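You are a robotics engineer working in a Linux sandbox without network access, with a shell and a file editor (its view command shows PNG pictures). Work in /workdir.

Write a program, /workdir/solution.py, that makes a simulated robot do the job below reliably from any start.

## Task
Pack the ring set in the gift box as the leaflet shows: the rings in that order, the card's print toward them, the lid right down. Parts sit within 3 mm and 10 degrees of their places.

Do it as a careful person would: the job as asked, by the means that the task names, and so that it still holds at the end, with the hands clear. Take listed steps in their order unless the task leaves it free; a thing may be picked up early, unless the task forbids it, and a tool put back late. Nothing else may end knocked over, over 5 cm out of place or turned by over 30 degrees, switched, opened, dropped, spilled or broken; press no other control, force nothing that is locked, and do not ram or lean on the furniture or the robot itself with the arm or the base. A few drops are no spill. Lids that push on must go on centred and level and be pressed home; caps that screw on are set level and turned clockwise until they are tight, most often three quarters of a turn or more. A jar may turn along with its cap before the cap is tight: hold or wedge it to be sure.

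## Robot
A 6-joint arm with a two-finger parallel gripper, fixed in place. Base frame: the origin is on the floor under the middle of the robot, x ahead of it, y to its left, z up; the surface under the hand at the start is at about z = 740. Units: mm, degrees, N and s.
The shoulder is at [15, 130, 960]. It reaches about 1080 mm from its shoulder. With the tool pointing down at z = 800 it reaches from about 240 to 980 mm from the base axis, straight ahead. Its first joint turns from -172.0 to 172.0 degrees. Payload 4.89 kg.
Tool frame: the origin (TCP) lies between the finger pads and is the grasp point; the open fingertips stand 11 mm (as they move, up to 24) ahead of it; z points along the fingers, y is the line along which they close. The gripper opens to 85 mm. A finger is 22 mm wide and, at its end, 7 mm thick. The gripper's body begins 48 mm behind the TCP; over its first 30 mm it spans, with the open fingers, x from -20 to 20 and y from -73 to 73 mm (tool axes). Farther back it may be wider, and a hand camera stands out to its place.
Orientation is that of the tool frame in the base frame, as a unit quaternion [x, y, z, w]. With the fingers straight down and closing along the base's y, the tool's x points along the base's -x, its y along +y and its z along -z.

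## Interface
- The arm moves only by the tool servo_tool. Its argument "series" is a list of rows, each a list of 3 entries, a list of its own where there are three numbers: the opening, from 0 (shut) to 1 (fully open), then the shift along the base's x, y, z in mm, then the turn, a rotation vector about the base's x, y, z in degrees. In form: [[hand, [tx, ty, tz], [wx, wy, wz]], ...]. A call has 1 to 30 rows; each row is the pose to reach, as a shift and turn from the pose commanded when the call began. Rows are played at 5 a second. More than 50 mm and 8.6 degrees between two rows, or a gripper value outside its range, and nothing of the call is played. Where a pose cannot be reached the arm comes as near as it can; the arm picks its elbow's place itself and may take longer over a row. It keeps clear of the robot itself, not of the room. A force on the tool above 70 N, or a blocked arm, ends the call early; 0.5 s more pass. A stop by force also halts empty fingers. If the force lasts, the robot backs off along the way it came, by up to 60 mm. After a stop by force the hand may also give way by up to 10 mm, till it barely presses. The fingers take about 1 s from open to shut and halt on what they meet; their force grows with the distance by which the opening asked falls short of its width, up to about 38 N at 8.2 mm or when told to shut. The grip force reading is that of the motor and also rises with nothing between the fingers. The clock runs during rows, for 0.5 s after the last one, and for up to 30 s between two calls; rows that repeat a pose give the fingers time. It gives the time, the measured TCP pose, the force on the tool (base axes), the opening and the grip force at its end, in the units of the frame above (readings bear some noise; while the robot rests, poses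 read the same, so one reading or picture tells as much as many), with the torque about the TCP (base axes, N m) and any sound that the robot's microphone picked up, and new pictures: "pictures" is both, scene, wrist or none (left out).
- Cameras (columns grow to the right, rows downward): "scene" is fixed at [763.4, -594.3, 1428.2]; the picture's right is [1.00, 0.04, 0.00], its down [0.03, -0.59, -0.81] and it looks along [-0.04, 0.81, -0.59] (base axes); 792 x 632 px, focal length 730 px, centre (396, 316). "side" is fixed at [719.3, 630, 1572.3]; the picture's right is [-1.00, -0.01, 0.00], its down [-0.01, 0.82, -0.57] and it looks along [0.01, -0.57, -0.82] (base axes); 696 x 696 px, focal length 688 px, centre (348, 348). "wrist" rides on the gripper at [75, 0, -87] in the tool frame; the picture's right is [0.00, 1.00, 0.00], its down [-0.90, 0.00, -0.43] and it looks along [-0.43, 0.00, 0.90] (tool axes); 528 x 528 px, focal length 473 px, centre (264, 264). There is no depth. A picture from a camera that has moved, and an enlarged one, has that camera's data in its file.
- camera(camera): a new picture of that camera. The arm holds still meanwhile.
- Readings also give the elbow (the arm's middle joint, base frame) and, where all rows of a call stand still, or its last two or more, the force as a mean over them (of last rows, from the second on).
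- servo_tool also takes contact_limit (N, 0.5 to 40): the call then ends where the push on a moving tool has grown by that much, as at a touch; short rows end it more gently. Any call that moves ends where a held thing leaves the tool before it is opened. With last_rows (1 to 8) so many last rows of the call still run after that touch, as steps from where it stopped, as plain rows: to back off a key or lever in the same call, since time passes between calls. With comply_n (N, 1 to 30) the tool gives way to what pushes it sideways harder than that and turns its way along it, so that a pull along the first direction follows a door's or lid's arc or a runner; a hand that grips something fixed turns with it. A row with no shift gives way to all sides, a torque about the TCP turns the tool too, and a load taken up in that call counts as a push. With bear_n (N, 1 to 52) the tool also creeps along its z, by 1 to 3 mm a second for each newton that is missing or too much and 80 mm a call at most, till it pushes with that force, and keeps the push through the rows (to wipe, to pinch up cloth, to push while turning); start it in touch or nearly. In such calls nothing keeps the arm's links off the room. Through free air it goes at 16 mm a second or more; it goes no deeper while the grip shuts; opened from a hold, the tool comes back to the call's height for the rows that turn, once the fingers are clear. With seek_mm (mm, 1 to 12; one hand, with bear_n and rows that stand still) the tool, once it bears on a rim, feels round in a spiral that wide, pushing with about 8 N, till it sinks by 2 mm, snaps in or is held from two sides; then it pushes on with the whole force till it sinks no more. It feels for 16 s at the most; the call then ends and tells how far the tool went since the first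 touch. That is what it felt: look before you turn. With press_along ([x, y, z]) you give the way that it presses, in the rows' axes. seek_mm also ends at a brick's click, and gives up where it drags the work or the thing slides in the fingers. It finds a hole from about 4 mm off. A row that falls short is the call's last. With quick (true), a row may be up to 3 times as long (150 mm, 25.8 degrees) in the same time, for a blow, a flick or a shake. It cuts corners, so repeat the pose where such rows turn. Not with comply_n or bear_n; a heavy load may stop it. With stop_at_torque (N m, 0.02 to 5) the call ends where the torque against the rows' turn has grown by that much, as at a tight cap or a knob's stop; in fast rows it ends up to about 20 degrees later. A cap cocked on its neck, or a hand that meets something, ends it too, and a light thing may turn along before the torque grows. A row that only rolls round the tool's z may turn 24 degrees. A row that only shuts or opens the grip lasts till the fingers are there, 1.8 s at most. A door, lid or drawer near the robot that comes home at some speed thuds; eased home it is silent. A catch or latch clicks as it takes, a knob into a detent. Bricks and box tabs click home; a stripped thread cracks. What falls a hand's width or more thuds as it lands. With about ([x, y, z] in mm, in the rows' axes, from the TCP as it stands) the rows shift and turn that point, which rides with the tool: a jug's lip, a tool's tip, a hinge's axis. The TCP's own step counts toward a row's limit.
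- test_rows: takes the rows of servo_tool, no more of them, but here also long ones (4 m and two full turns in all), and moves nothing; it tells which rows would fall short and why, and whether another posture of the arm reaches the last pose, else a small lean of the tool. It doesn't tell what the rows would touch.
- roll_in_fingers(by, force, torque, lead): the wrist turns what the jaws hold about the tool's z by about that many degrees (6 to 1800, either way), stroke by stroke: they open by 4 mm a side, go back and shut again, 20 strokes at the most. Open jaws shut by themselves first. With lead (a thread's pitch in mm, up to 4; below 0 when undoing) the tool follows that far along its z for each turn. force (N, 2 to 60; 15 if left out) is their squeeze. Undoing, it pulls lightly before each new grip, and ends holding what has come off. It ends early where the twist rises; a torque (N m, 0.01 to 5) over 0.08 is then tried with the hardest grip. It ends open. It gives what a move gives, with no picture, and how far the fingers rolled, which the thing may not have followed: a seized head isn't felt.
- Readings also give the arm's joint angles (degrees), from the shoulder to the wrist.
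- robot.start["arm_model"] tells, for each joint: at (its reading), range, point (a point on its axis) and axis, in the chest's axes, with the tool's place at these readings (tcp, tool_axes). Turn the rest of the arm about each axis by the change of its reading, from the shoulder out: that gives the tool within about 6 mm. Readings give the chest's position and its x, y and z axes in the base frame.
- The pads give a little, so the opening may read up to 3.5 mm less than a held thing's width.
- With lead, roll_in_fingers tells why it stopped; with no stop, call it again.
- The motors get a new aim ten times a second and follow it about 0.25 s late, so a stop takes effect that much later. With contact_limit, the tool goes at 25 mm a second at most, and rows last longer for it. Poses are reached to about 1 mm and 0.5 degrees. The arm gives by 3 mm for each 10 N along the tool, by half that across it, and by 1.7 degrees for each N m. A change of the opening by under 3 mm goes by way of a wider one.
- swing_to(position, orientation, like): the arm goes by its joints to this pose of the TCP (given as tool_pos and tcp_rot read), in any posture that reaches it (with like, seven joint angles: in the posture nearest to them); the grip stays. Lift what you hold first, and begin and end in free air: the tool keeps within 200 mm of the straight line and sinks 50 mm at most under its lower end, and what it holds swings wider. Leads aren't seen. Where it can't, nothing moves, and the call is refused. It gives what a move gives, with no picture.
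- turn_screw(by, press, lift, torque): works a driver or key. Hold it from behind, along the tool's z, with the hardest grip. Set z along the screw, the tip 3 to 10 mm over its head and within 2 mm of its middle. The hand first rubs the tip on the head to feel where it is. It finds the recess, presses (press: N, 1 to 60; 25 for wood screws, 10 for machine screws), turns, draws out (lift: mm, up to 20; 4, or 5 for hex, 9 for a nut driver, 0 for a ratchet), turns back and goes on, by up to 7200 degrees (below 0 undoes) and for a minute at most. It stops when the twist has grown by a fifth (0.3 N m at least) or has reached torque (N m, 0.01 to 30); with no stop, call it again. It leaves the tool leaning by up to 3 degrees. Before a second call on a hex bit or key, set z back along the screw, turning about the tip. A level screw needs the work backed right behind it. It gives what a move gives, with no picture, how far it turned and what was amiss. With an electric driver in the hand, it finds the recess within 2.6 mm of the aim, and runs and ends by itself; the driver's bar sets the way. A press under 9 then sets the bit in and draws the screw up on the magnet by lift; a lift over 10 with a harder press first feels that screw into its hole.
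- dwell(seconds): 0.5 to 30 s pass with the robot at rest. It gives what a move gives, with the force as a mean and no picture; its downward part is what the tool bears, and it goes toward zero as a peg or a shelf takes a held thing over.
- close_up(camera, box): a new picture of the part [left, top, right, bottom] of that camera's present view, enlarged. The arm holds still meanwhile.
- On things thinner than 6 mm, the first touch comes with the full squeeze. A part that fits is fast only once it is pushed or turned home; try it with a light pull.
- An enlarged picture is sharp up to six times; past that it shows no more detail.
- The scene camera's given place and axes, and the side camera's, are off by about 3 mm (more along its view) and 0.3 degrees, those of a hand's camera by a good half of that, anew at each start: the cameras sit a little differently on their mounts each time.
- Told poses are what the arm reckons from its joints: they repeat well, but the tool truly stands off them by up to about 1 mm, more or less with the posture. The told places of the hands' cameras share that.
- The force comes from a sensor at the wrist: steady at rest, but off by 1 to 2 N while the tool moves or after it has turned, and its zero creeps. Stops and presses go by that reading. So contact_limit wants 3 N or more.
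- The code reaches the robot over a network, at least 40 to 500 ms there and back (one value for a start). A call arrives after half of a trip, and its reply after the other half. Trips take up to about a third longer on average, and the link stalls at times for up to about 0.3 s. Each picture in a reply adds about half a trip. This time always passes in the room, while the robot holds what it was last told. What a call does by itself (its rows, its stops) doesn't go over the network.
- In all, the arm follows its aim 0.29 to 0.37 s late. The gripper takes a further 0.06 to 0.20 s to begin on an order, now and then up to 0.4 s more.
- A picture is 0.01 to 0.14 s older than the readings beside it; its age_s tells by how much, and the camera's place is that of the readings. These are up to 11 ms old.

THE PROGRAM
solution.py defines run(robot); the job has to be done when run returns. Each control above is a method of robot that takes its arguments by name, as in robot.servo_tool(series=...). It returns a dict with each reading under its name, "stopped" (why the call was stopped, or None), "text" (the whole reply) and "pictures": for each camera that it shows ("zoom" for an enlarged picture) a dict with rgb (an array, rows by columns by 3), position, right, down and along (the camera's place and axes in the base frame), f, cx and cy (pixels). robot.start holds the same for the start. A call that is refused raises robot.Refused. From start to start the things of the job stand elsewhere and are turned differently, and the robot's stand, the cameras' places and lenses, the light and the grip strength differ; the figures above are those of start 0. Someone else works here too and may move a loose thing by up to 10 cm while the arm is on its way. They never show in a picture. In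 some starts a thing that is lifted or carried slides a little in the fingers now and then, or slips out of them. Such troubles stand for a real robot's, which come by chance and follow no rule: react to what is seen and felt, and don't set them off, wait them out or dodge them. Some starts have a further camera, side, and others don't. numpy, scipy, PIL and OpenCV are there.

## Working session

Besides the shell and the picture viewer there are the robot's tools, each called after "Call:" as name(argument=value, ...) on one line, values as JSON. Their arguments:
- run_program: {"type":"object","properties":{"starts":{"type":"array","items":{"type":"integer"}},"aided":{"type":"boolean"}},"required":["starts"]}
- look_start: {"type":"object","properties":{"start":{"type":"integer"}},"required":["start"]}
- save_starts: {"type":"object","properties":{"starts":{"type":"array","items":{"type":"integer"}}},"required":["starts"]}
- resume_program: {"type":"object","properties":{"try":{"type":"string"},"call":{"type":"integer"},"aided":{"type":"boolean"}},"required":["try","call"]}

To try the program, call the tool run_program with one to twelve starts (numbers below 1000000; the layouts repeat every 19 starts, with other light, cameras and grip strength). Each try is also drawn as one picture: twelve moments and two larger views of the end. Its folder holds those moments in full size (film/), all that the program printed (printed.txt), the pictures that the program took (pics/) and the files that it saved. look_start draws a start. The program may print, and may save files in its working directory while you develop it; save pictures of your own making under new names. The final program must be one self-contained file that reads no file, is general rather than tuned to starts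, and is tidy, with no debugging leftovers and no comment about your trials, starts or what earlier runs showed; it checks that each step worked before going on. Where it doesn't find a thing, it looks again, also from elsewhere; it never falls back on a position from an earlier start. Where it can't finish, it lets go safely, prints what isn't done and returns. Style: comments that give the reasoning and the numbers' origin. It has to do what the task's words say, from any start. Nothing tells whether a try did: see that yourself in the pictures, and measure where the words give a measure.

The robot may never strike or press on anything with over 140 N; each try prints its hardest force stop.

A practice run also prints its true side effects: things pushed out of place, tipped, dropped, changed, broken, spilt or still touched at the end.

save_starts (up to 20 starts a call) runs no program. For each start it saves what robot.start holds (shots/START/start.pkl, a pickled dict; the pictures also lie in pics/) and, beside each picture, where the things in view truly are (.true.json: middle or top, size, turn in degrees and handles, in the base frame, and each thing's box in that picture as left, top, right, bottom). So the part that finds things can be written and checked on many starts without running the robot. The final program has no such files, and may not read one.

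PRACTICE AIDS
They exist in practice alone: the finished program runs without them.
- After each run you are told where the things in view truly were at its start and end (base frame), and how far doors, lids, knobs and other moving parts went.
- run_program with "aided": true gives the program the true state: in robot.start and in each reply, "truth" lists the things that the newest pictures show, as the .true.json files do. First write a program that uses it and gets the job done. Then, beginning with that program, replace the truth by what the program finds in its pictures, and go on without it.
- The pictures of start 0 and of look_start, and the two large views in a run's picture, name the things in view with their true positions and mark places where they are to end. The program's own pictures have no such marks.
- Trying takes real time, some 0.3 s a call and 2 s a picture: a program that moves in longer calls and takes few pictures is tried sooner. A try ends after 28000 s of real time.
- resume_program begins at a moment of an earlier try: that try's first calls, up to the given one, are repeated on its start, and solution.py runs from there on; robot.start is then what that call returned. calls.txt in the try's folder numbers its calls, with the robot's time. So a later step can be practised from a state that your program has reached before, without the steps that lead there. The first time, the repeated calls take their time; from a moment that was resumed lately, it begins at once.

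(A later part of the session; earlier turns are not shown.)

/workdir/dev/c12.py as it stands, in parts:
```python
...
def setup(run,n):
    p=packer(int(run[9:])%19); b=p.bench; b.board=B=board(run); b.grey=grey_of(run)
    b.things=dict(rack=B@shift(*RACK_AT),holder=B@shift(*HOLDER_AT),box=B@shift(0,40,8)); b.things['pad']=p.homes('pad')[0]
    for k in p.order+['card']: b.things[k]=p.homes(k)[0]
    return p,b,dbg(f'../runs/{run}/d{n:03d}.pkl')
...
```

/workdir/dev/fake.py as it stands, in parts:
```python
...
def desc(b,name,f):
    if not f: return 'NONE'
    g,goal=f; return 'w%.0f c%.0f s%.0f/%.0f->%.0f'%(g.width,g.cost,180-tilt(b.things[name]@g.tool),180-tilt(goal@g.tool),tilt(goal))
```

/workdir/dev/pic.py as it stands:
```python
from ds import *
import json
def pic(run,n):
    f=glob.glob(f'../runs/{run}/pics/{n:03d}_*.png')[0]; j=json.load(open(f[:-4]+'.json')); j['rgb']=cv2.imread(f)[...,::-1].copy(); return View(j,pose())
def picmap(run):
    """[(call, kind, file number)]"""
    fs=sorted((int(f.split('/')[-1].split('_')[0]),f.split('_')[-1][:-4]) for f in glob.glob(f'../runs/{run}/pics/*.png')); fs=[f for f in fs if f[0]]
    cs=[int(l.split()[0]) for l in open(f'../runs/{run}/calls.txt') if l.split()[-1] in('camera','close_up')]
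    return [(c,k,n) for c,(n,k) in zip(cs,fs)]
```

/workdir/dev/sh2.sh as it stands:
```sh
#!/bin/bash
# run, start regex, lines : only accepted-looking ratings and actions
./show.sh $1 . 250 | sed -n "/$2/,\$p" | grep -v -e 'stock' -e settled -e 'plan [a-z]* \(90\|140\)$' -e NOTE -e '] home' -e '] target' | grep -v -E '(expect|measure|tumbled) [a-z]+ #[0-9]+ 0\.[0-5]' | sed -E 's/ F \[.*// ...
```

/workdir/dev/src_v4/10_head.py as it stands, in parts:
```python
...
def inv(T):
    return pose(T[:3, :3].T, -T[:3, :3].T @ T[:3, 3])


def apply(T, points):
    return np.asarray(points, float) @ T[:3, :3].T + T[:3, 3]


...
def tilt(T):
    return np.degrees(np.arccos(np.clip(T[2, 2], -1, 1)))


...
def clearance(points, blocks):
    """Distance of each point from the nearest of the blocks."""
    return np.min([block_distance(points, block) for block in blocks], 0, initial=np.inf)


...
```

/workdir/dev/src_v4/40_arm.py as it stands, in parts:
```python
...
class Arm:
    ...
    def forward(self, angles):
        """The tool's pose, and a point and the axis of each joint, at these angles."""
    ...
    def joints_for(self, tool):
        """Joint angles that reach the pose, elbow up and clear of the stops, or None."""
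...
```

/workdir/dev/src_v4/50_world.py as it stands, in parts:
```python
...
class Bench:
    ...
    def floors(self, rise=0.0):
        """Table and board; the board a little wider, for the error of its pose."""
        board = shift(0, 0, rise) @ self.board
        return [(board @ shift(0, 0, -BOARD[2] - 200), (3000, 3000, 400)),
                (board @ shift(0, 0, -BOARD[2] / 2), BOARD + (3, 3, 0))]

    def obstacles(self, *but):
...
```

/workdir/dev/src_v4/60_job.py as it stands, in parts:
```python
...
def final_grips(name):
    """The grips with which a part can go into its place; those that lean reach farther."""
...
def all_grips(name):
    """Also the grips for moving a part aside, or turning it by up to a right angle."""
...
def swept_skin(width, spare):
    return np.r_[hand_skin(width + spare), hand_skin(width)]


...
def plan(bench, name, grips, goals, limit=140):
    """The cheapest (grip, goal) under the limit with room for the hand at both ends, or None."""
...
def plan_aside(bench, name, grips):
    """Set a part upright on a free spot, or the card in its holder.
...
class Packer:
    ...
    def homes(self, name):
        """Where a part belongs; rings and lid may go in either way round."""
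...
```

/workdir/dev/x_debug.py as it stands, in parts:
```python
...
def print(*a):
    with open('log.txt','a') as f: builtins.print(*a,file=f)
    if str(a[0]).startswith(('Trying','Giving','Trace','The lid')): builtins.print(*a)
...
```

```bash
cd /workdir/dev; cat src/50_world.py; cat c12.py; cat x_drop.py; cat show.sh
```

```text
# ------------------------------------------------------------------------- the bench
OUTLINES = {"box": box_outline, "pad": pad_outline, "card": card_outline, "lid": lid_outline,
            "holder": holder_outline, **dict.fromkeys(STONE_COLOURS, ring_outline)}
SIZES = {"box": BOX, "pad": PAD, "card": CARD, "lid": LID, "holder": HOLDER, "rack": RACK}
RING_BLOCKS = [(pose(), (2 * BAND, 2 * BAND_HALF_WIDTH, 2 * BAND)), (shift(0, 0, STONE_Z), 2 * STONE)]
BLOCKS = {**{name: [(pose(), size)] for name, size in SIZES.items()},
          **dict.fromkeys(STONE_COLOURS, RING_BLOCKS)}
# Right fits agree by 0.85 or more, the faint lid's by 0.75; wrong ones by far less.
SURE = {"box": .7, "pad": .7, "card": .75, "lid": .6, **dict.fromkeys(STONE_COLOURS, .8)}
# Side of the enlarged picture that holds a part with some room round it.
SPANS = {"box": 160, "pad": 160, "card": 100, "lid": 175, **dict.fromkeys(STONE_COLOURS, 64)}
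# How far each part goes into its opening; the lid goes over the pad, down to the box's rim.
DEPTHS = {"pad": BOX[2] - BOX_FLOOR, "card": CARD_SLOT_DEPTH, "lid": BOX_FLOOR + PAD[2] - BOX[2],
          **dict.fromkeys(STONE_COLOURS, RING_SLOT_DEPTH)}
PAD_IN_BOX = shift(0, 0, BOX_FLOOR + (PAD[2] - BOX[2]) / 2)
SEARCHES = {"box": box_candidates, "pad": pad_candidates, "card": card_candidates,
            "lid": lid_candidates}
LOOKS = {"box": lambda *_: True, "pad": functools.partial(is_pale, PAD), "card": is_card,
         "lid": functools.partial(is_pale, LID)}
MEASURES = {"box": measure_box,
            "pad": functools.partial(measure_block, pad_candidates, PAD, pad_body_outline),
            "card": functools.partial(measure_block, card_candidates, CARD, card_outline),
            "lid": functools.partial(measure_block, lid_candidates, LID, lid_outline),
            **{colour: functools.partial(measure_ring, colour=colour) for colour in STONE_COLOURS}}


def lowest_point(name, T):
    if name not in STONE_COLOURS:
        return apply(T, corners(BLOCKS[name][0][1]))[:, 2].min()
    band = apply(T, band_curve(64)[0])[:, 2].min() - BAND_HALF_WIDTH * abs(T[2, 1])
    return min(band, apply(T, stone_surface(-T[2, :3]))[2])


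def highest_point(name, T):
    return -lowest_point(name, spin(X, 180) @ T)


class Bench:
    """What stands where. It moves the wrist camera about to find that out."""

    def __init__(self, arm):
        self.arm = arm
        self.board = self.leaflet = self.grey = None
        self.things = {}    # name -> pose when last measured
        self.ways = {}      # name -> from where to where it was last carried
        self.misses = []    # the tool's poses at which a grip has failed
        self.overview = []  # the latest pictures of the whole board

    # ---- room to move
    def floors(self, rise=0.0):
        """Table and board; the board a little wider, for the error of its pose."""
        board = shift(0, 0, rise) @ self.board
        return [(board @ shift(0, 0, -BOARD[2] - 200), (3000, 3000, 400)),
                (board @ shift(0, 0, -BOARD[2] / 2), BOARD + (3, 3, 0))]

    def obstacles(self, *but):
        blocks = []
        if self.leaflet is not None:
            blocks.append((self.leaflet @ shift(0, 0, -40), (LEAFLET[0] + 30, LEAFLET[1] + 20, 96)))
        for name, T in self.things.items():
            if name not in but:
                blocks += placed(T, BLOCKS[name])
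        return blocks

    @property
    def card_in_holder(self):
        return self.things["holder"] @ shift(0, 0, (HOLDER[2] + CARD[2]) / 2 - HOLDER_SLOT_DEPTH)

    def effort(self, tool, angles=None):
        """Degrees that the joints turn to reach a pose; None if the arm has no room there."""
        goal = self.arm.joints_for(tool)
        if goal is None:
            return None
        # The wrist's three housings each fit in a ball of 75 mm radius.
        wrist = np.r_[self.arm.forward(goal)[1][4:6], [apply(tool, (0, 0, -242))]]
        if clearance(wrist, self.floors() + self.obstacles()).min() < 85:
            return None
        return np.abs(goal - (self.arm.reading["joint angles"] if angles is None else angles)).max()

    def go(self, tool, hanging=0.0):
        """Travel to a pose with the fingers, or what hangs so far below the TCP, clear."""
        tops = [highest_point(name, T) for name, T in self.things.items()]
        self.arm.travel(tool, max([BOARD_Z + LID[2]] + tops) + 10 + max(28, hanging))

    # ---- looking
    def look_at(self, point, distance, lean, dislike):
        """Aim the wrist camera at a point, leaning by about that much from straight down.

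        dislike(camera pose) weighs the directions to look from, in degrees of detour.
        """
        skin, options = hand_skin(FULL_OPENING)[::3], []
        for more, yaw in itertools.product((0, 12, 24), range(0, 360, 30)):
            camera = (shift(*point) @ spin(Z, heading(self.board[:3, 1]) + yaw)
                      @ spin(Y, 180 - lean - more) @ spin(Z, 90) @ shift(0, 0, -distance))
            tool = camera @ inv(WRIST_CAMERA)
            effort = self.effort(tool)
            if effort is not None and clearance(apply(tool, skin), self.obstacles()).min() > 20:
                options.append((.3 * effort + 3 * more + dislike(camera), tool))
        if not options:
            raise Trouble("no place to look from")
        self.go(min(options, key=lambda option: option[0])[1])
        if self.arm.opening < FULL_OPENING:
            self.arm.set_opening(FULL_OPENING)

    def look_along_board(self, x, y, distance, lean, yaw=0):
        """A whole picture of a place on the board, looking toward its y turned by yaw."""
        wanted = (self.board @ spin(Z, yaw))[:3, 1]
        self.look_at(apply(self.board, (x, y, 0)), distance, lean,
                     lambda camera: -400 * unit(camera[:2, 1]) @ wanted[:2])
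        return self.arm.view()

    def find_board(self):
        """The board's rough pose from the fixed cameras, or else from high above."""
        for bearing in (None, 0, 30, -30):
            if bearing is not None:
                self.arm.travel(spin(Z, bearing) @ shift(480, 0, 1200) @ spin(Y, 180), 0)
            rating, board = max((found for camera in self.arm.lenses
                                 for found in board_candidates(self.arm.view(camera))),
                                key=lambda found: found[0])
            if rating > .5:
                # Its front, with the rack, is toward the robot.
                self.board = board if board[:3, 1] @ board[:3, 3] > 0 else board @ spin(Z, 180)
                return
        raise Stuck("the packing board is not to be seen")

    def survey(self, round_=0, enlarged=False):
        """Pictures of the board and the table round it; later rounds look from elsewhere.

        Enlarged, their quarters show even the sliver of a stone that its band covers.
        """
        y, lean, yaw = ((-25, 5, 0), (-90, 20, -90), (-70, 20, 90), (50, 15, 0))[round_]
        self.overview = []
        for x in (-240, -30, 200):
            view = self.look_along_board(x, y, 390, lean, yaw)
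            self.overview.append(view)
            for quarter in itertools.product((.25, .75), repeat=2) if enlarged else ():
                middle = view.at_height(view.size * quarter, BOARD_Z)
                self.overview.append(self.arm.view("wrist", middle, .6 * view.depth(middle)))

    def get_bearings(self):
        """Find board, box and leaflet, and calibrate the wrist camera. Gives the rings' order."""
        self.find_board()
        view = self.look_along_board(0, 0, 390, 5)
        self.grey = np.median(view.flattened(view.rgb, self.board, (300, 160), 3), (0, 1))
        self.grey *= min(1, 255 / 1.4 / self.grey.max())  # white stands out even where it clips
        box = box_candidates(view, self.grey, self.board[:3, 3], 500)[0][1]
        order = self.study_leaflet()

        # The fingers show where the camera sits; the box, seen from three sides, how it points.
        x, y, _ = apply(inv(self.board), box[:3, 3])
        views, fingers = [], []
        for yaw in (90, 0, -90):
            views.append(self.look_along_board(x, y, 210, 25.5, yaw))
            fingers.append((views[-1], finger_outline(self.arm.width), self.arm.aim))
            views.append(self.arm.view("wrist", box[:3, 3], SPANS["box"]))
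        self.arm.set_opening(40)
        views.append(self.arm.view())
        fingers.append((views[-1], finger_outline(self.arm.width), self.arm.aim))
        fit_mount(views, fingers)
        rating, box = measure_box(views[1::2], self.grey, box[:3, 3])
        error, box = fit_mount(views, fingers, box_outline, box)
        if agreement(box_outline, box, views) < SURE["box"]:
            raise Stuck("the gift box is not to be seen")
        self.arm.mount_error["wrist"] = error
        self.things["box"] = turned_like(level(box), self.board)

        self.survey()
        self.board[2, 3] = box[2, 3] - BOX[2] / 2
        guesses = [self.board @ shift(x, y, 0) for x in range(-24, 25, 8) for y in (-8, 0, 8)]
        rating, board = best_fit(board_outline, guesses, self.overview, (12, 10) + NARROWING,
                                 (30, 30, .01, .001, .001, 5))
        DEBUG("board", rating, board[:3, 3], heading(board[:3, 0]))
        if rating < .4:
            raise Stuck("the board's edges are not to be seen")
        self.board = level(board)
        self.things.update(rack=self.board @ shift(*RACK_AT), holder=self.board @ shift(*HOLDER_AT))
        return order

    def study_leaflet(self):
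        for x, y in ((0, 300), (120, 280), (-100, 280), (60, 360)):
            view = self.look_along_board(x, y, 600, 42)
            self.leaflet = find_leaflet(view, self.grey, self.board)
            order = self.leaflet is not None and read_leaflet(view, self.grey, self.leaflet)
            if order:
                return order
        raise Stuck("the leaflet cannot be read")

    def likely_places(self, name):
        """Where the overview shows something like that part, most likely first."""
        rated, printed = [], [(self.leaflet, (LEAFLET[0] + 20, LEAFLET[1] + 20, 6))]
        for view in self.overview:
            if name in STONE_COLOURS:
                found = [(area, shift(*view.at_height(pixel, BOARD_Z + 8)))
                         for area, pixel in stone_sightings(view, self.grey, name)]
            else:
                found = SEARCHES[name](view, self.grey, view.at_height(view.centre, BOARD_Z), 520)
            if name == "lid":  # other things show four edges too, but not the lid's body
                found = [best_fit(lid_outline, tipped(T, LID), self.overview, NARROWING[:7])
                         for _, T in found]
            for rating, T in found:
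                below = view.at_height([view.project(T[:3, 3])], TABLE_Z)
                if rating > .3 and not hidden(below, view.eye, printed)[0]:
                    rated.append((rating, T))
        return [T[:3, 3] for _, T in distinct(rated, 2, 25, 180)]

    def has_room(self, name, T):
        """Whether a block at that pose rests on something without being sunk into it."""
        block, floors = (T, SIZES[name]), self.floors()
        fixtures = [(self.things[fixed], SIZES[fixed]) for fixed in ("rack", "holder")]
        box = self.things.get("box", pose())[:3, 3]
        return (clearance(block_skin(block, 8), floors).min() > -4
                and lowest_point(name, T) < BOARD_Z + 55  # the top of the packed set
                and clearance(T[:3, 3], fixtures) > -2
                and (name in ("pad", "box") or block_distance(box, block) > 0))

    def readings(self, name, views, near, expected):
        """(rating, pose) by ever wider searches: the expected pose, level ones, any at all.

        The wider the search, the better a wrong pose may agree by chance, and the more
        is taken off its rating.
        """
        outline = pad_body_outline if name == "pad" else OUTLINES[name]

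        def rate(T):
            if T is None:
                return 0
            if name in STONE_COLOURS:  # known by its stone's colour, even if a slot hides the rest
                return agreement(outline, T, views, slack=True)
            likely = self.has_room(name, T) and LOOKS[name](views, self.grey, T)
            return agreement(outline, T, views, .5, slack=True) if likely else 0

        if expected is not None:
            T = fit(outline, expected, views, NARROWING[4:] + (.5,), (1, 1, 1, 3, 3, 3))
            DEBUG("expect", name, rate(T), T, views, expected)
            yield rate(T) + .08, T
        _, T = MEASURES[name](views, self.grey, near)
        DEBUG("measure", name, rate(T), T, views)
        yield rate(T), T
        if name in ("pad", "card", "lid"):
            fits = [fit(outline, guess, views, NARROWING[3:])
                    for guess in tumbled_blocks(views, SIZES[name], self.floors())]
            _, T = polished(outline, sorted(fits, key=rate)[-1:], views, CLOSE, BLOCK_HOPS, .6)
            DEBUG("tumbled", name, rate(T), T, views)
            yield rate(T) - .1, T if T is None or T[2, 2] > 0 else T @ spin(X, 180)

    def measure(self, name, near, expected=None, span=None):
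        """Look at a place from two sides or more. Tells whether the part is there."""
        views, blocks, span = [], self.obstacles(name, "lid"), span or SPANS[name]
        small = span <= SPANS["card"]
        probes = near + corners((14, 14, 14)) * small

        def dislike(camera):
            sight = camera[:3, 2]
            alike = max((sight @ view.camera[:3, 2] for view in views), default=0)
            cost = 1200 * max(0, alike - .8) + 60 * hidden(probes, camera[:3, 3], blocks).mean()
            if name == "card" and expected is not None:  # see its two faces in turn
                cost += 200 * ((-1) ** len(views) * sight @ expected[:3, 1] < .25)
            return cost

        for count in range(1, 5):
            self.look_at(near, 200 if small else 225, 35 if name == "card" else 28, dislike)
            views.append(self.arm.view("wrist", near, span))
            views[-1].blocks += blocks
            best = 0
            for rating, T in self.readings(name, views, near, expected) if count > 1 else ():
                if rating > SURE[name] - .05 * (count - 2):
                    self.things[name] = (by_its_print(views, self.grey, T) if name == "card" else
                                         by_its_slots(views, T) if name == "pad" else T)
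                    return True
                best = max(best, rating)
            if best < .35 and count > 1 + (span > SPANS[name]):
                break
        return False

    def locate(self, name, hint=None):
        """Measure a part where it was, at the hint, where it fell, or where an overview shows it."""
        was = self.things.get(name, self.card_in_holder if name == "card" else None)
        for _, T in distinct([(0, T) for T in (was, hint) if T is not None], 2, 2, 5):
            if self.measure(name, T[:3, 3] + 4 * Z, T):
                return
        self.things.pop(name, None)
        if name in self.ways and name not in STONE_COLOURS:
            start, end = self.ways[name]
            for x, y, _ in np.linspace(end, start, int(np.linalg.norm(end - start) / 100 + 1.6)):
                if self.measure(name, np.array([x, y, BOARD_Z + 20]), span=240):
                    return
        for round_ in range(4):
            if round_ or not self.overview:
                self.survey(round_, enlarged=name in STONE_COLOURS)
            if any(self.measure(name, near) for near in self.likely_places(name)):
                return
        raise Stuck(f"the {title(name)} is not to be seen")

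    def still_there(self, name):
        T = self.things[name]
        for view in self.overview:
            if name in STONE_COLOURS:
                stone = apply(T, Z * STONE_Z)
                if any(np.linalg.norm(view.at_height(pixel, stone[2]) - stone) < 7
                       for _, pixel in stone_sightings(view, self.grey, name)):
                    return True
            elif view.shows(T[:3, 3], 40):
                view = copy.copy(view)
                view.blocks = view.blocks + self.obstacles(name, "lid")
                if agreement(OUTLINES[name], T, [view], slack=True) > SURE[name] / 2:
                    return True
        return False


from c8 import *
from fake import packer,desc
def setup(run,n):
    p=packer(int(run[9:])%19); b=p.bench; b.board=B=board(run); b.grey=grey_of(run)
    b.things=dict(rack=B@shift(*RACK_AT),holder=B@shift(*HOLDER_AT),box=B@shift(0,40,8)); b.things['pad']=p.homes('pad')[0]
    for k in p.order+['card']: b.things[k]=p.homes(k)[0]
    return p,b,dbg(f'../runs/{run}/d{n:03d}.pkl')
if __name__=='__main__':
  p,b,(name,r,T,V,_)=setup('027_start64',121)
  for r,T in b.readings('lid',V,p.homes('lid')[0][:3,3],p.homes('lid')[0]): print(r,T[:3,3],tilt(T))
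  p,b,(name,r,T,V,_)=setup('027_start76',214); b.things['lid']=T; print(T)
  print(desc(b,'lid',plan(b,'lid',final_grips('lid'),p.homes('lid'))),desc(b,'lid',plan_aside(b,'lid',all_grips('lid'))))
  for g in final_grips('lid')[:10]:
    pts=apply(T@g.tool,swept_skin(g.width,g.spare)); print(g.cost,clearance(pts,b.floors()).min(),clearance(pts,b.obstacles('lid')).min(),clearance(pts,b.obstacles('lid')[:1]).min(),b.effort(T@g.tool))
import os
_rng=np.random.default_rng(int.from_bytes(os.urandom(4),'little'))
DROP={'pad':[.4],'card':[1],'lid':[1]}
CAP=1100
_carry=Packer.carry
def _c(self,goal,above):
    p=0 if self.held=='lid' and 'card' not in self.packed else (DROP.get(self.held) or [0]).pop()
    if _rng.random()<p:
        real=self.arm.robot; name=self.held
        class Once:
            def servo_tool(s,series,**k):
                if len(series)<8: return real.servo_tool(series=series,**k)
                self.arm.robot=real
                n=int(_rng.integers(2,len(series)-(3 if name=='card' else 0)))
                print('Trace DROP',name,'row',n,'of',len(series))
                rows=[[r[0] if i<n else min(1,r[0]+.13),r[1],r[2]] for i,r in enumerate(series[:n+3])]
                r=dict(real.servo_tool(series=rows,**k)); r['stopped']='injected drop'; return r
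            def __getattr__(s,n): return getattr(real,n)
        self.arm.robot=Once()
    _carry(self,goal,above)
Packer.carry=_c
_pack=Packer.pack; _lost=set()
def _p(self,name):
    if name in _lost: return
    try: _pack(self,name)
    except Stuck as e:
        if name!='card': raise
        print('Trace card stuck',e); _lost.add(name)
Packer.pack=_p
_mr=Packer.make_room; _n=[0]
def _m(self,name):
    try: _mr(self,name)
    except Trouble as e:
        _n[0]+=1
        if _n[0]%3==0: raise Stuck(str(e))
        raise
Packer.make_room=_m
#!/bin/bash
f=/workdir/runs/$1/log.txt; [ -f $f ] || f=/workdir/runs/$1/printed.txt
grep -v -e '] fixed' $f | grep -E "${2:-.}" | cut -c1-${3:-170}
```

```bash
cd /workdir/dev; grep -nE "DROP|Trying|Giving|in its place|^.{0,12}plan card.*Grip|located card|slid" ../runs/031_start1109/log.txt | cut -c1-220 | head -80; cat ../runs/031_start1109/printed.txt | tail -30
```

```text
33:The pad is in its place.
48:The green ring is in its place.
73:The orange ring is in its place.
98:The purple ring is in its place.
124:The teal ring is in its place.
130:Trace DROP card row 2 of 12
131:Trying again: injected drop.
381:Trace card stuck the card could not be put in its place
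382:The card is in its place.
400:Trace DROP lid row 5 of 11
401:Trying again: injected drop.
432:Trying again: the fingers can get no hold of the lid.
448:Trying again: the fingers can get no hold of the lid.
464:Giving up: the fingers can get no hold of the lid. Not packed: lid.
Trace DROP card row 2 of 12
Trying again: injected drop.
Trace card stuck the card could not be put in its place
Trace DROP lid row 5 of 11
Trying again: injected drop.
Trying again: the fingers can get no hold of the lid.
Trying again: the fingers can get no hold of the lid.
Giving up: the fingers can get no hold of the lid. Not packed: lid.
```

```bash
cd /workdir/dev; sed -n 130,381p ../runs/031_start1109/log.txt | grep -vE "\] fixed|settled|target" | cut -c1-200 | head -90
```

```text
Trace DROP card row 2 of 12
Trying again: injected drop.
[340 684s] stock card w 84.9 0.1 F [-1.4, 1.4, -3.1]
[345 695s] expect card #46 0.00/2 at [ 855.  -134.1  771.6] yaw -45.0 tilt 1.2 TRUE [866.0, -123.0, 762.0] -45.0 127 d [ 0.42  0.06  1.22 -1.22  0.15  0.05]
[345 695s] measure card #47 0.00/2 at [ 863.6 -127.1  749.1] yaw 135.0 tilt 71.4 TRUE [866.0, -123.0, 762.0] -45.0 127
[345 695s] tumbled card #48 0.97/2 at [ 865.1 -122.8  761.3] yaw 135.0 tilt 127.5 TRUE [866.0, -123.0, 762.0] -45.0 127
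[349 705s] expect card #49 0.93/2 at [ 865.3 -122.7  761.4] yaw -45.1 tilt 128.1 TRUE [866.0, -123.0, 762.0] -45.0 127 d [ 0.02 -0.16  0.17 -0.61  0.08  0.1 ]
[349 705s] home card [ 140.14 -105.33  -20.24 -128.14   -0.08    0.55] w 84.9 0.1 F [1.7, -0.9, 2.5]
[349 705s] plan card 140
[349 705s] plan card 90
[349 705s] plan card 61 w 60.0 spare 7 cost 38 slants 16 23 goal [ 854.69 -133.85  763.91]
[353 718s] last card #50 0.87/1 at [ 865.5 -122.8  761.5] yaw -45.1 tilt 128.1 TRUE [866.0, -123.0, 762.0] -45.0 127 d [ 0.26 -0.12 -0.05  0.01 -0.   -0.03]
[356 724s] gripped card w 60.1 15.0 F [0.1, -0.4, 0.5]
[360 734s] held card #51 0.94/1 at [ 854.3 -134.6  779.1] yaw -135.1 tilt 89.6 TRUE [855.0, -135.0, 780.0] -135.0 89 d [ 0.02  0.04  0.89  0.31 -0.03 -0.03]
   [366] NOTE stopped in row 7: the force on the tool changed by as much as was aske {}
[366 744s] lowered card [ 0.49  0.62  1.22 -0.44  0.03  0.04] w 60.1 15.2 F [0.3, 0.1, 0.8]
[374 758s] expect card #52 0.98/2 at [ 855.3 -133.9  764.7] yaw -135.3 tilt 91.5 TRUE [856.0, -134.0, 765.0] -135.0 90 d [ 0.24  0.4   0.49 -1.77  0.32  0.5 ]
[374 758s] home card [ 141.15 -120.28  -16.87  -70.27   70.42  -68.43] w 85.2 0.1 F [1.0, -0.8, 1.0]
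[374 758s] plan card 140
[374 758s] plan card 90
[374 758s] plan card 76 w 60.0 spare 7 cost 28 slants 44 45 goal [ 854.69 -133.85  770.36]
[379 779s] last card #53 0.96/1 at [ 855.3 -133.6  764.9] yaw -135.3 tilt 91.5 TRUE [856.0, -134.0, 765.0] -135.0 90 d [-0.17 -0.21 -0.27  0.    0.    0.  ]
[382 785s] gripped card w 60.1 16.8 F [-0.1, -0.3, 2.0]
[389 795s] held card #55 0.73/2 at [ 854.9 -133.8  788.4] yaw 135.0 tilt 177.5 TRUE [856.0, -134.0, 790.0] 136.0 179 d [ 0.1   0.44  0.34  2.42 -0.01 -0.04]
   [396] NOTE stopped in row 6: the force on the tool changed by as much as was aske {}
[396 808s] lowered card [ 0.31  0.54  9.43  0.13 -0.27  0.04] w 60.1 16.5 F [0.7, 0.0, 0.5]
   [397] NOTE  {'the tool went since the first touch': [-0.9, 7.1, -1.5]}
[397 825s] sought card [-0.19  7.54  7.93  0.37 -0.01  2.67] w 60.1 16.6 F [-3.2, 1.8, 3.4]
[403 829s] held card #57 0.81/2 at [ 855.  -135.7  789.4] yaw 134.9 tilt 165.3 TRUE [855.0, -136.0, 790.0] 136.0 166 d [-0.04 -2.66 -1.19 14.63 -0.05 -0.05]
[408 833s] held card #59 0.78/2 at [ 855.7 -133.4  789. ] yaw 135.3 tilt 179.0 TRUE [856.0, -134.0, 790.0] 136.0 179 d [ 0.02  0.25  0.05 -1.21 -0.02 -0.07]
   [411] NOTE stopped in row 6: the force on the tool changed by as much as was aske {}
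[411 841s] lowered card [-0.07  0.18  9.22  0.21 -0.45 -0.19] w 60.1 17.1 F [0.1, 0.2, 1.1]
   [412] NOTE stopped in row 5: it sank and bears again, or is held from two sides;  {'the tool went since the first touch': [-0.9, 0.4, -9.9]}
[412 846s] sought card [-1.07  0.58 -0.78  0.31 -0.35 -0.65] w 60.1 17.1 F [-0.2, -0.4, 0.8]
[421 865s] expect card #60 0.91/2 at [ 854.9 -133.   770.9] yaw 135.1 tilt 178.7 TRUE [856.0, -133.0, 771.0] 135.0 180 d [-0.34 -0.57 -1.19 -0.75  0.57 -0.81]
[421 865s] home card [ 140.19 -119.99  -10.69    0.77 -179.45   -1.9 ] w 85.2 0.1 F [3.3, -1.7, 2.1]
[421 865s] plan card 140
[421 865s] plan card 90
[421 865s] plan card 74 w 60.0 spare 7 cost 24 slants 46 45 goal [ 854.69 -133.85  763.91]
[425 874s] last card #61 0.86/1 at [ 853.8 -133.3  770.9] yaw 135.1 tilt 178.7 TRUE [856.0, -133.0, 771.0] 135.0 180 d [ 0.6  -0.98  0.   -0.    0.    0.02]
[428 880s] gripped card w 60.5 17.2 F [0.2, -0.1, -0.4]
[432 890s] held card #62 0.83/1 at [ 854.7 -133.3  777.8] yaw -135.1 tilt 88.7 TRUE [856.0, -133.0, 779.0] -133.0 88 d [ 0.01  1.1   0.14  1.19 -0.01 -0.07]
   [439] NOTE stopped in row 7: the force on the tool changed by as much as was aske {}
[439 902s] lowered card [ 0.42 -0.21  0.93 -0.13  0.31  0.11] w 60.5 17.2 F [0.1, 0.1, 0.5]
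[447 917s] expect card #63 0.97/2 at [ 854.7 -133.7  764.6] yaw -132.8 tilt 90.9 TRUE [856.0, -134.0, 765.0] -133.0 90 d [ 0.01  0.25 -0.53 -0.76 -2.09  0.34]
[447 917s] home card [ 140.54 -120.6   -17.04  -71.09   68.08  -66.97] w 85.2 0.0 F [1.2, -0.9, 0.5]
[447 917s] plan card 140
[447 917s] plan card 90
[447 917s] plan card 77 w 60.0 spare 7 cost 28 slants 44 45 goal [ 854.69 -133.85  770.36]
[452 939s] last card #64 0.98/1 at [ 854.7 -133.5  764.8] yaw -132.8 tilt 90.9 TRUE [856.0, -134.0, 765.0] -133.0 90 d [-0.14 -0.28 -0.1   0.   -0.   -0.  ]
[455 945s] gripped card w 60.1 16.7 F [0.4, 0.4, 0.0]
[462 956s] held card #66 0.73/2 at [ 855.4 -133.2  788.5] yaw 135.0 tilt 179.1 TRUE [856.0, -134.0, 790.0] 135.0 179 d [ 0.02  1.29  0.55  0.94 -0.   -0.01]
   [468] NOTE stopped in row 16: the force on the tool changed by as much as was ask {}
[468 969s] lowered card [-0.38  0.42 -0.55  0.15 -0.08 -0.33] w 60.1 17.3 F [0.0, -0.3, 0.5]
[477 986s] expect card #67 0.89/2 at [ 855.2 -133.4  770.7] yaw 135.0 tilt 178.9 TRUE [856.0, -133.0, 771.0] 135.0 180 d [-0.4  -0.84 -0.87 -0.74  0.51 -0.32]
[477 986s] home card [ 140.71 -120.07  -10.87    0.5  -179.43   -1.41] w 85.2 0.1 F [3.3, -1.8, 2.8]
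[477 986s] plan card 140
[477 986s] plan card 90
[477 986s] plan card 74 w 60.0 spare 7 cost 28 slants 46 45 goal [ 854.69 -133.85  763.91]
[481 995s] last card #68 0.85/1 at [ 854.1 -133.6  770.7] yaw 134.9 tilt 178.9 TRUE [856.0, -133.0, 771.0] 135.0 180 d [ 0.64 -0.86 -0.   -0.    0.    0.03]
[484 1002s] gripped card w 60.1 17.2 F [-0.1, -0.2, -0.2]
[488 1012s] held card #69 0.81/1 at [ 854.3 -133.7  778.3] yaw -135.1 tilt 89.6 TRUE [856.0, -135.0, 779.0] -135.0 89 d [0.02 0.83 0.01 0.67 0.01 0.06]
   [495] NOTE stopped in row 6: the force on the tool changed by as much as was aske {}
[495 1023s] lowered card [-0.52  0.32  0.99 -0.4  -0.33 -0.04] w 60.1 16.4 F [0.3, -0.3, 1.0]
[503 1039s] expect card #70 0.62/2 at [ 853.8 -134.4  766. ] yaw -135.4 tilt 87.6 TRUE [856.0, -135.0, 765.0] -135.0 90 d [ 0.85 -0.93  0.25  1.92  0.31 -1.08]
[503 1039s] measure card #71 0.00/2 at [ 806.7 -172.4  746.7] yaw 44.9 tilt 89.4 TRUE [856.0, -135.0, 765.0] -135.0 90
[503 1039s] tumbled card #72 0.96/2 at [ 855.2 -135.2  764.8] yaw 45.3 tilt 91.1 TRUE [856.0, -135.0, 765.0] -135.0 90
[503 1039s] home card [ 142.01 -121.26  -16.79  -70.64   69.47  -68.43] w 85.2 0.1 F [-2.1, 2.0, -5.5]
[503 1039s] plan card 140
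[503 1039s] plan card 90
[503 1039s] plan card 73 w 60.0 spare 7 cost 28 slants 44 45 goal [ 854.69 -133.85  770.36]
[507 1056s] last card #73 0.98/1 at [ 855.1 -134.9  764.9] yaw -134.7 tilt 91.1 TRUE [856.0, -135.0, 765.0] -135.0 90 d [-0.1  -0.08 -0.26  0.    0.01  0.01]
[510 1062s] gripped card w 60.1 16.5 F [-0.1, 0.4, -0.1]
[517 1072s] held card #75 0.76/2 at [ 854.6 -133.9  788.4] yaw 135.1 tilt 179.0 TRUE [855.0, -134.0, 789.0] 135.0 179 d [0.01 0.2  0.4  0.97 0.01 0.01]
   [523] NOTE stopped in row 7: the force on the tool changed by as much as was aske {}
[523 1084s] lowered card [ 0.25  0.02  9.62  0.21 -0.23  0.29] w 60.1 16.5 F [0.6, 0.2, 0.8]
   [524] NOTE  {'the tool went since the first touch': [1.4, 2.8, -1.6]}
[524 1103s] sought card [ 1.75  2.72 -2.18  0.76 -0.2   1.23] w 60.1 17.0 F [2.7, -0.6, 3.9]
[533 1122s] expect card #76 0.57/2 at [ 856.1 -130.1  768.7] yaw 137.0 tilt 177.2 TRUE [856.0, -132.0, 771.0] 135.0 180 d [ 1.15 -0.84 -0.34 -0.91  1.87 -0.76]
[533 1122s] measure card #77 0.00/2 at [ 851.3 -114.9  747.3] yaw 132.4 tilt 85.0 TRUE [856.0, -132.0, 771.0] 135.0 180
[533 1122s] tumbled card #78 0.93/2 at [ 855.4 -132.1  770.8] yaw -44.7 tilt 179.7 TRUE [856.0, -132.0, 771.0] 135.0 180
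[533 1122s] home card [ 139.86 -118.98  -10.81   -1.11  179.93   -0.5 ] w 85.2 0.0 F [2.7, -1.5, 2.6]
[533 1122s] plan card 140
[533 1122s] plan card 90
[533 1122s] plan card 72 w 60.0 spare 7 cost 24 slants 45 45 goal [ 854.69 -133.85  763.91]
[536 1131s] last card #79 0.84/1 at [ 854.4 -132.9  770.8] yaw 135.3 tilt 179.7 TRUE [856.0, -132.0, 771.0] 135.0 180 d [ 0.1  -1.32  0.    0.   -0.    0.  ]
[539 1137s] gripped card w 60.1 17.0 F [0.4, -0.2, 0.2]
[543 1148s] held card #80 0.93/1 at [ 854.5 -134.   778.2] yaw -135.2 tilt 90.5 TRUE [856.0, -134.0, 779.0] -135.0 90 d [ 0.02  1.17  0.38 -0.47 -0.   -0.03]
   [548] NOTE stopped in row 6: the force on the tool changed by as much as was aske {}
[548 1156s] lowered card [-0.15 -0.26  1.01 -0.13  0.12  0.36] w 60.1 16.9 F [-0.1, -0.3, 0.7]
```

```bash
cd /workdir/dev; sed -n 400,440p ../runs/031_start1109/log.txt | grep -vE "\] fixed|settled|target" | cut -c1-200 | head -40; ./sh2.sh 031_start1108 'DROP lid' 30 | cut -c1-200; cat fake.py c8.py | head -70
```

```text
Trace DROP lid row 5 of 11
Trying again: injected drop.
[850 1815s] stock lid w 85.2 0.1 F [-1.8, 1.9, -3.3]
[854 1824s] expect lid #125 0.32/2 at [829.8  39.9 785. ] yaw -44.9 tilt 1.5 TRUE [940.0, 62.0, 758.0] 139.0 180 d [-0.13 -1.14 -0.6  -1.44 -0.27  0.25]
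[854 1824s] measure lid #126 0.00/2 at [805.5  74.5 775.7] yaw 132.2 tilt 90.0 TRUE [940.0, 62.0, 758.0] 139.0 180
[854 1824s] tumbled lid #127 0.39/2 at [880.6 138.6 805.8] yaw -167.3 tilt 106.4 TRUE [940.0, 62.0, 758.0] 139.0 180
[856 1833s] expect lid #128 0.25/3 at [829.9  39.6 785.1] yaw -45.2 tilt 1.2 TRUE [940.0, 62.0, 758.0] 139.0 180 d [ 0.15 -1.25 -0.52 -1.14 -0.43 -0.09]
[856 1833s] measure lid #129 0.00/3 at [806.6  75.3 773.9] yaw 135.0 tilt 89.5 TRUE [940.0, 62.0, 758.0] 139.0 180
[856 1833s] tumbled lid #130 0.55/3 at [939.6  62.5 757.1] yaw -40.4 tilt 0.5 TRUE [940.0, 62.0, 758.0] 139.0 180
[858 1843s] expect lid #131 0.32/4 at [829.5  39.1 786.1] yaw -45.1 tilt 0.6 TRUE [940.0, 62.0, 758.0] 139.0 180 d [ 0.27 -1.88  0.5   0.61 -0.09  0.04]
[858 1843s] measure lid #132 0.00/4 at [806.4  74.8 773.9] yaw 135.0 tilt 91.0 TRUE [940.0, 62.0, 758.0] 139.0 180
[858 1843s] tumbled lid #133 0.49/4 at [939.8  62.6 757. ] yaw -40.7 tilt 0.7 TRUE [940.0, 62.0, 758.0] 139.0 180
[862 1860s] measure lid #134 0.00/2 at [903.3  -3.9 776.7] yaw 122.0 tilt 11.4 TRUE [940.0, 62.0, 758.0] 139.0 180
[862 1860s] tumbled lid #135 0.51/2 at [927.3  75.4 794.2] yaw -41.2 tilt 22.5 TRUE [940.0, 62.0, 758.0] 139.0 180
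[864 1868s] measure lid #136 0.00/3 at [960.6  31.9 766.2] yaw 135.1 tilt 116.2 TRUE [940.0, 62.0, 758.0] 139.0 180
[864 1868s] tumbled lid #137 0.66/3 at [934.8  60.2 762.5] yaw -44.9 tilt 169.6 TRUE [940.0, 62.0, 758.0] 139.0 180
[868 1883s] expect lid #138 0.45/2 at [935.1  60.2 762.2] yaw -44.8 tilt 10.5 TRUE [940.0, 62.0, 758.0] 139.0 180 d [ 0.28  0.27 -0.3  -0.06  0.2   0.06]
[868 1883s] measure lid #139 0.76/2 at [939.5  62.6 757.2] yaw 139.3 tilt 0.8 TRUE [940.0, 62.0, 758.0] 139.0 180
[868 1883s] home lid [-61.25 -92.62 -28.44   0.78   0.09   4.39] w 85.2 0.0 F [-2.7, 2.2, -4.6]
[868 1883s] plan lid 140
[868 1883s] plan lid 90
[868 1883s] plan lid 90
[868 1883s] plan lid 90
[868 1883s] plan lid 140
[868 1883s] plan lid 140
[868 1883s] plan lid 140
[868 1883s] plan lid 90
[868 1883s] plan lid 90
[868 1883s] plan lid 90
[868 1883s] plan lid 140
[868 1883s] plan lid 140
[868 1883s] plan lid 140
Trying again: the fingers can get no hold of the lid.
[878 1912s] expect lid #140 0.79/2 at [939.5  62.5 757.2] yaw 139.4 tilt 0.8 TRUE [940.0, 62.0, 758.0] 139.0 180 d [-0.04  0.02  0.01 -0.05 -0.45  0.11]
[878 1912s] home lid [-61.3  -92.6  -28.43   0.75  -0.36   4.5 ] w 85.2 0.0 F [-0.5, 0.9, -1.1]
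[878 1912s] plan lid 140
[878 1912s] plan lid 90
[878 1912s] plan lid 90
[878 1912s] plan lid 90
[878 1912s] plan lid 140
Trace DROP lid row 11 of 19
Trying again: injected drop.
[468] expect card #66 0.95/2 at [842.7 120.9 783.8] yaw -46.0 tilt 5.0 TRUE [842, 122, 783] -46.0 5
[476] tumbled lid #71 0.78/2 at [962.5 131.2 764.9] yaw -65.0 tilt 166.9 TRUE [962, 132, 764] 115.0 167
[480] expect lid #72 0.83/2 at [962.2 131.2 764.9] yaw -65.1 tilt 13.4 TRUE [962, 132, 764] 115.0 167
Trying again: the fingers can get no hold of the lid.
[490] expect lid #73 0.84/2 at [962.7 131.4 764.8] yaw -65.0 tilt 13.1 TRUE [962, 132, 764] 115.0 167
Trying again: the fingers can get no hold of the lid.
[500] expect lid #74 0.82/2 at [962.3 131.4 765.1] yaw -65.0 tilt 13.2 TRUE [962, 132, 764] 115.0 167
Giving up: the fingers can get no hold of the lid. Not packed: lid.
from ds import *
import json
KEY={'box':'blue gift box','pad':'ring pad','card':'care card','lid':'clear lid'}
class R:
    def __init__(s,n): s.start=pickle.load(open(f'../shots/{n}/start.pkl','rb'))
try: TH=pickle.load(open('things.pkl','rb'))
except Exception:
    TH={}
    for s in range(19,38):
        d=data(s); S=views(d,'survey',CAL[s]); B=d['board']; TR=d['pics'][-1]['truth']; th={}
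        grey=np.median(S[1].flattened(S[1].rgb,B,(300,180),3).reshape(-1,3),0)
        for n in ('green','orange','purple','teal','pad','lid'):
            k=KEY.get(n,n+' stone ring'); V=views(d,KEY.get(n,n),CAL[s]); r,T=MEASURES[n](V,grey,np.array(TR[k]['centre'])); th[n]=by_its_slots(V,T) if n=='pad' else T
            if n in KEY: print(s,n,round(r,2),(th[n][:3,3]-TR[k]['centre']),round(heading(th[n][:3,0])-TR[k]['yaw']),round(tilt(th[n])),TR[k]['tilt'])
        TH[s-19]=(B,find_leaflet(views(d,'leaflet',CAL[s])[0],grey,B),th,grey)
    pickle.dump(TH,open('things.pkl','wb'))
def packer(n):
    p=Packer(R(n)); b=p.bench; b.board,b.leaflet,th,b.grey=TH[n]; b.things=dict(th); B=b.board
    b.things.update(box=B@shift(0,40,8),rack=B@shift(*RACK_AT),holder=B@shift(*HOLDER_AT),pink=B@shift(-135,-65,16.6)); b.things['card']=b.card_in_holder
    p.order=['green','orange','purple','teal']; return p
def desc(b,name,f):
    if not f: return 'NONE'
    g,goal=f; return 'w%.0f c%.0f s%.0f/%.0f->%.0f'%(g.width,g.cost,180-tilt(b.things[name]@g.tool),180-tilt(goal@g.tool),tilt(goal))
import re
from ds import *
from pic import pic,picmap
def board(run):
    l=open(f'../runs/{run}/log.txt').read(); m=re.search(r'board \S+ \[ *(\S+) +(\S+) +(\S+) *\]',l); return shift(*map(float,m.groups()))@spin(Z,-45)
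def grey_of(run):
    n=[n for c,k,n in picmap(run) if k=='wrist'][1]; v=pic(run,n); g=np.median(v.flattened(v.rgb,board(run),(300,160),3),(0,1)); return g*min(1,255/1.4/g.max())
def colours(V,g,T,size):
    out=[]
    P=apply(T,block_skin((pose(),np.maximum(size-8,.1)),4))
    for v in V:
        Q=P[v.shows(P)&~hidden(P,v.eye,v.blocks)]
        c,r=np.int32(v.project(Q)).T
        out.append(np.array([ch[r,c] for ch in v.hsv(g)]))
    return np.concatenate(out,1)
def cases(name,pat='../runs/0[12]*_start*/log.txt',maxok=3,lo='0.[5-9]'):
  for f in sorted(glob.glob(pat)):
    run=f.split('/')[2]; l=open(f).read(); k=0
    try: g=grey_of(run)
    except Exception as e: continue
    for m in re.finditer(r'(measure|expect|tumbled) %s #(\d+) (%s\d|1.00).*TRUE \[(.*?)\]'%(name,lo),l):
        _,r,T,V,_=dbg(f[:-7]+'d%03d.pkl'%int(m.group(2))); d=np.linalg.norm(T[:3,3]-eval(m.group(4))); ok=d<4
        k+=ok
        if ok and k>maxok and m.group(1)!='tumbled': continue
        yield run,int(m.group(2)),m.group(1),r,d,T,V,g
if __name__=='__main__':
  good=[];bad=[]
  for run,n,kind,r,d,T,V,g in cases('pad'):
    h,s,v=colours(V,g,T,PAD)
    row=(int(run[:3]),int(run[9:]),n,r,d,((s<.16)&(v>1.35)).mean(),((s<.25)&(v>1.1)).mean(),((s<.25)&(v>.9)).mean(),((h>190)&(h<245)&(s>.2)).mean())
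    (good if d<4 else bad).append(row)
  print(np.percentile(good,[0,2,5,50,95,100],axis=0)); print(np.array(bad))
```

```bash
cd /workdir/dev; cat > c19.py <<'E'
from c12 import *
for run,n in (('031_start1109',140),('031_start1108',73),('027_start76',214)):
  p,b,(name,r,T,V,_)=setup(run,n); b.things['lid']=T; print(run,T[:3,3],'leaflet',apply(inv(b.board),b.leaflet[:3,3]),'lid',apply(inv(b.board),T[:3,3]))
  print(desc(b,'lid',plan(b,'lid',final_grips('lid'),p.homes('lid'))),desc(b,'lid',plan_aside(b,'lid',all_grips('lid'))))
  rows=[]
  for g in all_grips('lid'):
    tool=T@g.tool
    if tilt(tool)<120: continue
    pts=apply(tool,swept_skin(g.width,g.spare)); j=b.arm.joints_for(tool)
    w=None if j is None else clearance(np.r_[b.arm.forward(j)[1][4:6], [apply(tool, (0, 0, -242))]],b.floors()+b.obstacles()).min()
    rows.append((round(g.cost),round(180-tilt(tool)),round(clearance(pts,b.floors()).min()),round(clearance(pts,b.obstacles('lid')[1:]).min()),round(clearance(pts,b.obstacles('lid')[:1]).min()),w and round(w)))
  print(sorted(set(rows),key=lambda r:-r[4])[:25])
E
python3 c19.py; python3 - <<'E'
from PIL import Image
import glob
ims=[]
for r in ('031_start1109','031_start1108'):
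    f=sorted(glob.glob(f'/workdir/runs/{r}/film/*'))
    print(f[-3:])
    ims.append(Image.open(f[-1]).convert('RGB').resize((700,560)))
m=Image.new('RGB',(1400,560)); [m.paste(i,(700*k,0)) for k,i in enumerate(ims)]; m.save('/tmp/m.png')
E
```

```text
031_start1109 [939.54  62.52 757.21] leaflet [ -0.63 238.15 120.95] lid [ 61.1  133.75   5.85]
NONE NONE
[(42, 10, 5, 12, -4, 152), (49, 20, 5, 12, -4, 152), (29, 10, 5, 13, -5, 151), (36, 20, 5, 13, -5, 150), (24, 20, 5, 14, -6, 149), (35, 1, 5, 13, -6, 149), (17, 10, 5, 18, -6, 150), (57, 32, 5, 10, -6, 146), (35, 1, 6, 13, -6, 150), (32, 10, 5, 8, -6, 152), (44, 32, 5, 10, -7, 145), (39, 20, 5, 7, -7, 152), (36, 20, 5, 16, -7, 148), (42, 10, 5, 13, -7, 144), (29, 10, 5, 19, -7, 149), (22, 1, 5, 15, -7, 148), (42, 10, 5, 23, -8, 148), (10, 1, 6, 21, -8, 147), (10, 1, 5, 20, -8, 147), (49, 20, 5, 18, -8, 147), (32, 32, 5, 11, -8, 144), (26, 20, 5, 8, -8, 150), (19, 10, 5, 9, -8, 151), (66, 45, 6, 2, -8, 127), (22, 1, 5, 21, -9, 146)]
031_start1108 [962.69 131.43 764.76] leaflet [ 30.51 284.5  119.55] lid [ 76.71 148.26  12.  ]
NONE NONE
[(66, 46, 16, 51, 21, None), (56, 46, 16, 50, 19, None), (57, 34, 15, 49, 19, None), (47, 34, 15, 48, 17, None), (49, 23, 15, 47, 16, None), (44, 34, 15, 45, 16, None), (42, 46, 16, 43, 15, None), (34, 34, 15, 43, 14, None), (39, 23, 15, 46, 14, None), (31, 46, 16, 41, 13, None), (32, 34, 15, 43, 13, None), (36, 23, 15, 45, 13, None), (42, 16, 15, 45, 13, None), (32, 16, 15, 43, 12, None), (44, 34, 15, 44, 11, None), (22, 34, 15, 41, 11, None), (26, 23, 15, 43, 11, None), (66, 46, 16, 40, 10, None), (24, 23, 15, 43, 10, None), (29, 16, 15, 44, 10, None), (25, 13, 15, 41, 9, None), (35, 13, 16, 44, 9, None), (19, 16, 15, 42, 9, None), (25, 13, 16, 42, 9, None), (14, 23, 15, 41, 9, None)]
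027_start76 [877.97 139.23 792.41] leaflet [-48.71 281.18 120.41] lid [62.87 42.24 40.51]
NONE NONE
[(57, 52, 15, 27, 141, None), (47, 52, 15, 27, 138, None), (49, 43, 15, 23, 136, None), (44, 52, 18, 20, 134, None), (39, 43, 15, 23, 133, None), (34, 52, 17, 20, 131, None), (36, 43, 18, 17, 129, None), (42, 36, 15, 21, 129, None), (32, 36, 15, 21, 128, None), (32, 52, 20, 14, 128, None), (26, 43, 18, 17, 126, None), (22, 52, 20, 14, 125, None), (24, 43, 20, 14, 123, None), (29, 36, 18, 14, 123, None), (25, 31, 15, 19, 122, None), (25, 31, 16, 19, 122, None), (44, 52, 23, 11, 122, None), (35, 31, 16, 19, 122, None), (35, 31, 15, 19, 122, None), (19, 36, 18, 14, 121, None), (14, 43, 20, 14, 120, None), (34, 52, 22, 11, 119, None), (36, 43, 23, 11, 117, None), (42, 28, 19, 19, 116, None), (17, 36, 20, 12, 116, None)]
['/workdir/runs/031_start1109/film/09_1371s.png', '/workdir/runs/031_start1109/film/10_1617s.png', '/workdir/runs/031_start1109/film/11_1950s.png']
['/workdir/runs/031_start1108/film/09_822s.png', '/workdir/runs/031_start1108/film/10_962s.png', '/workdir/runs/031_start1108/film/11_1107s.png']
```

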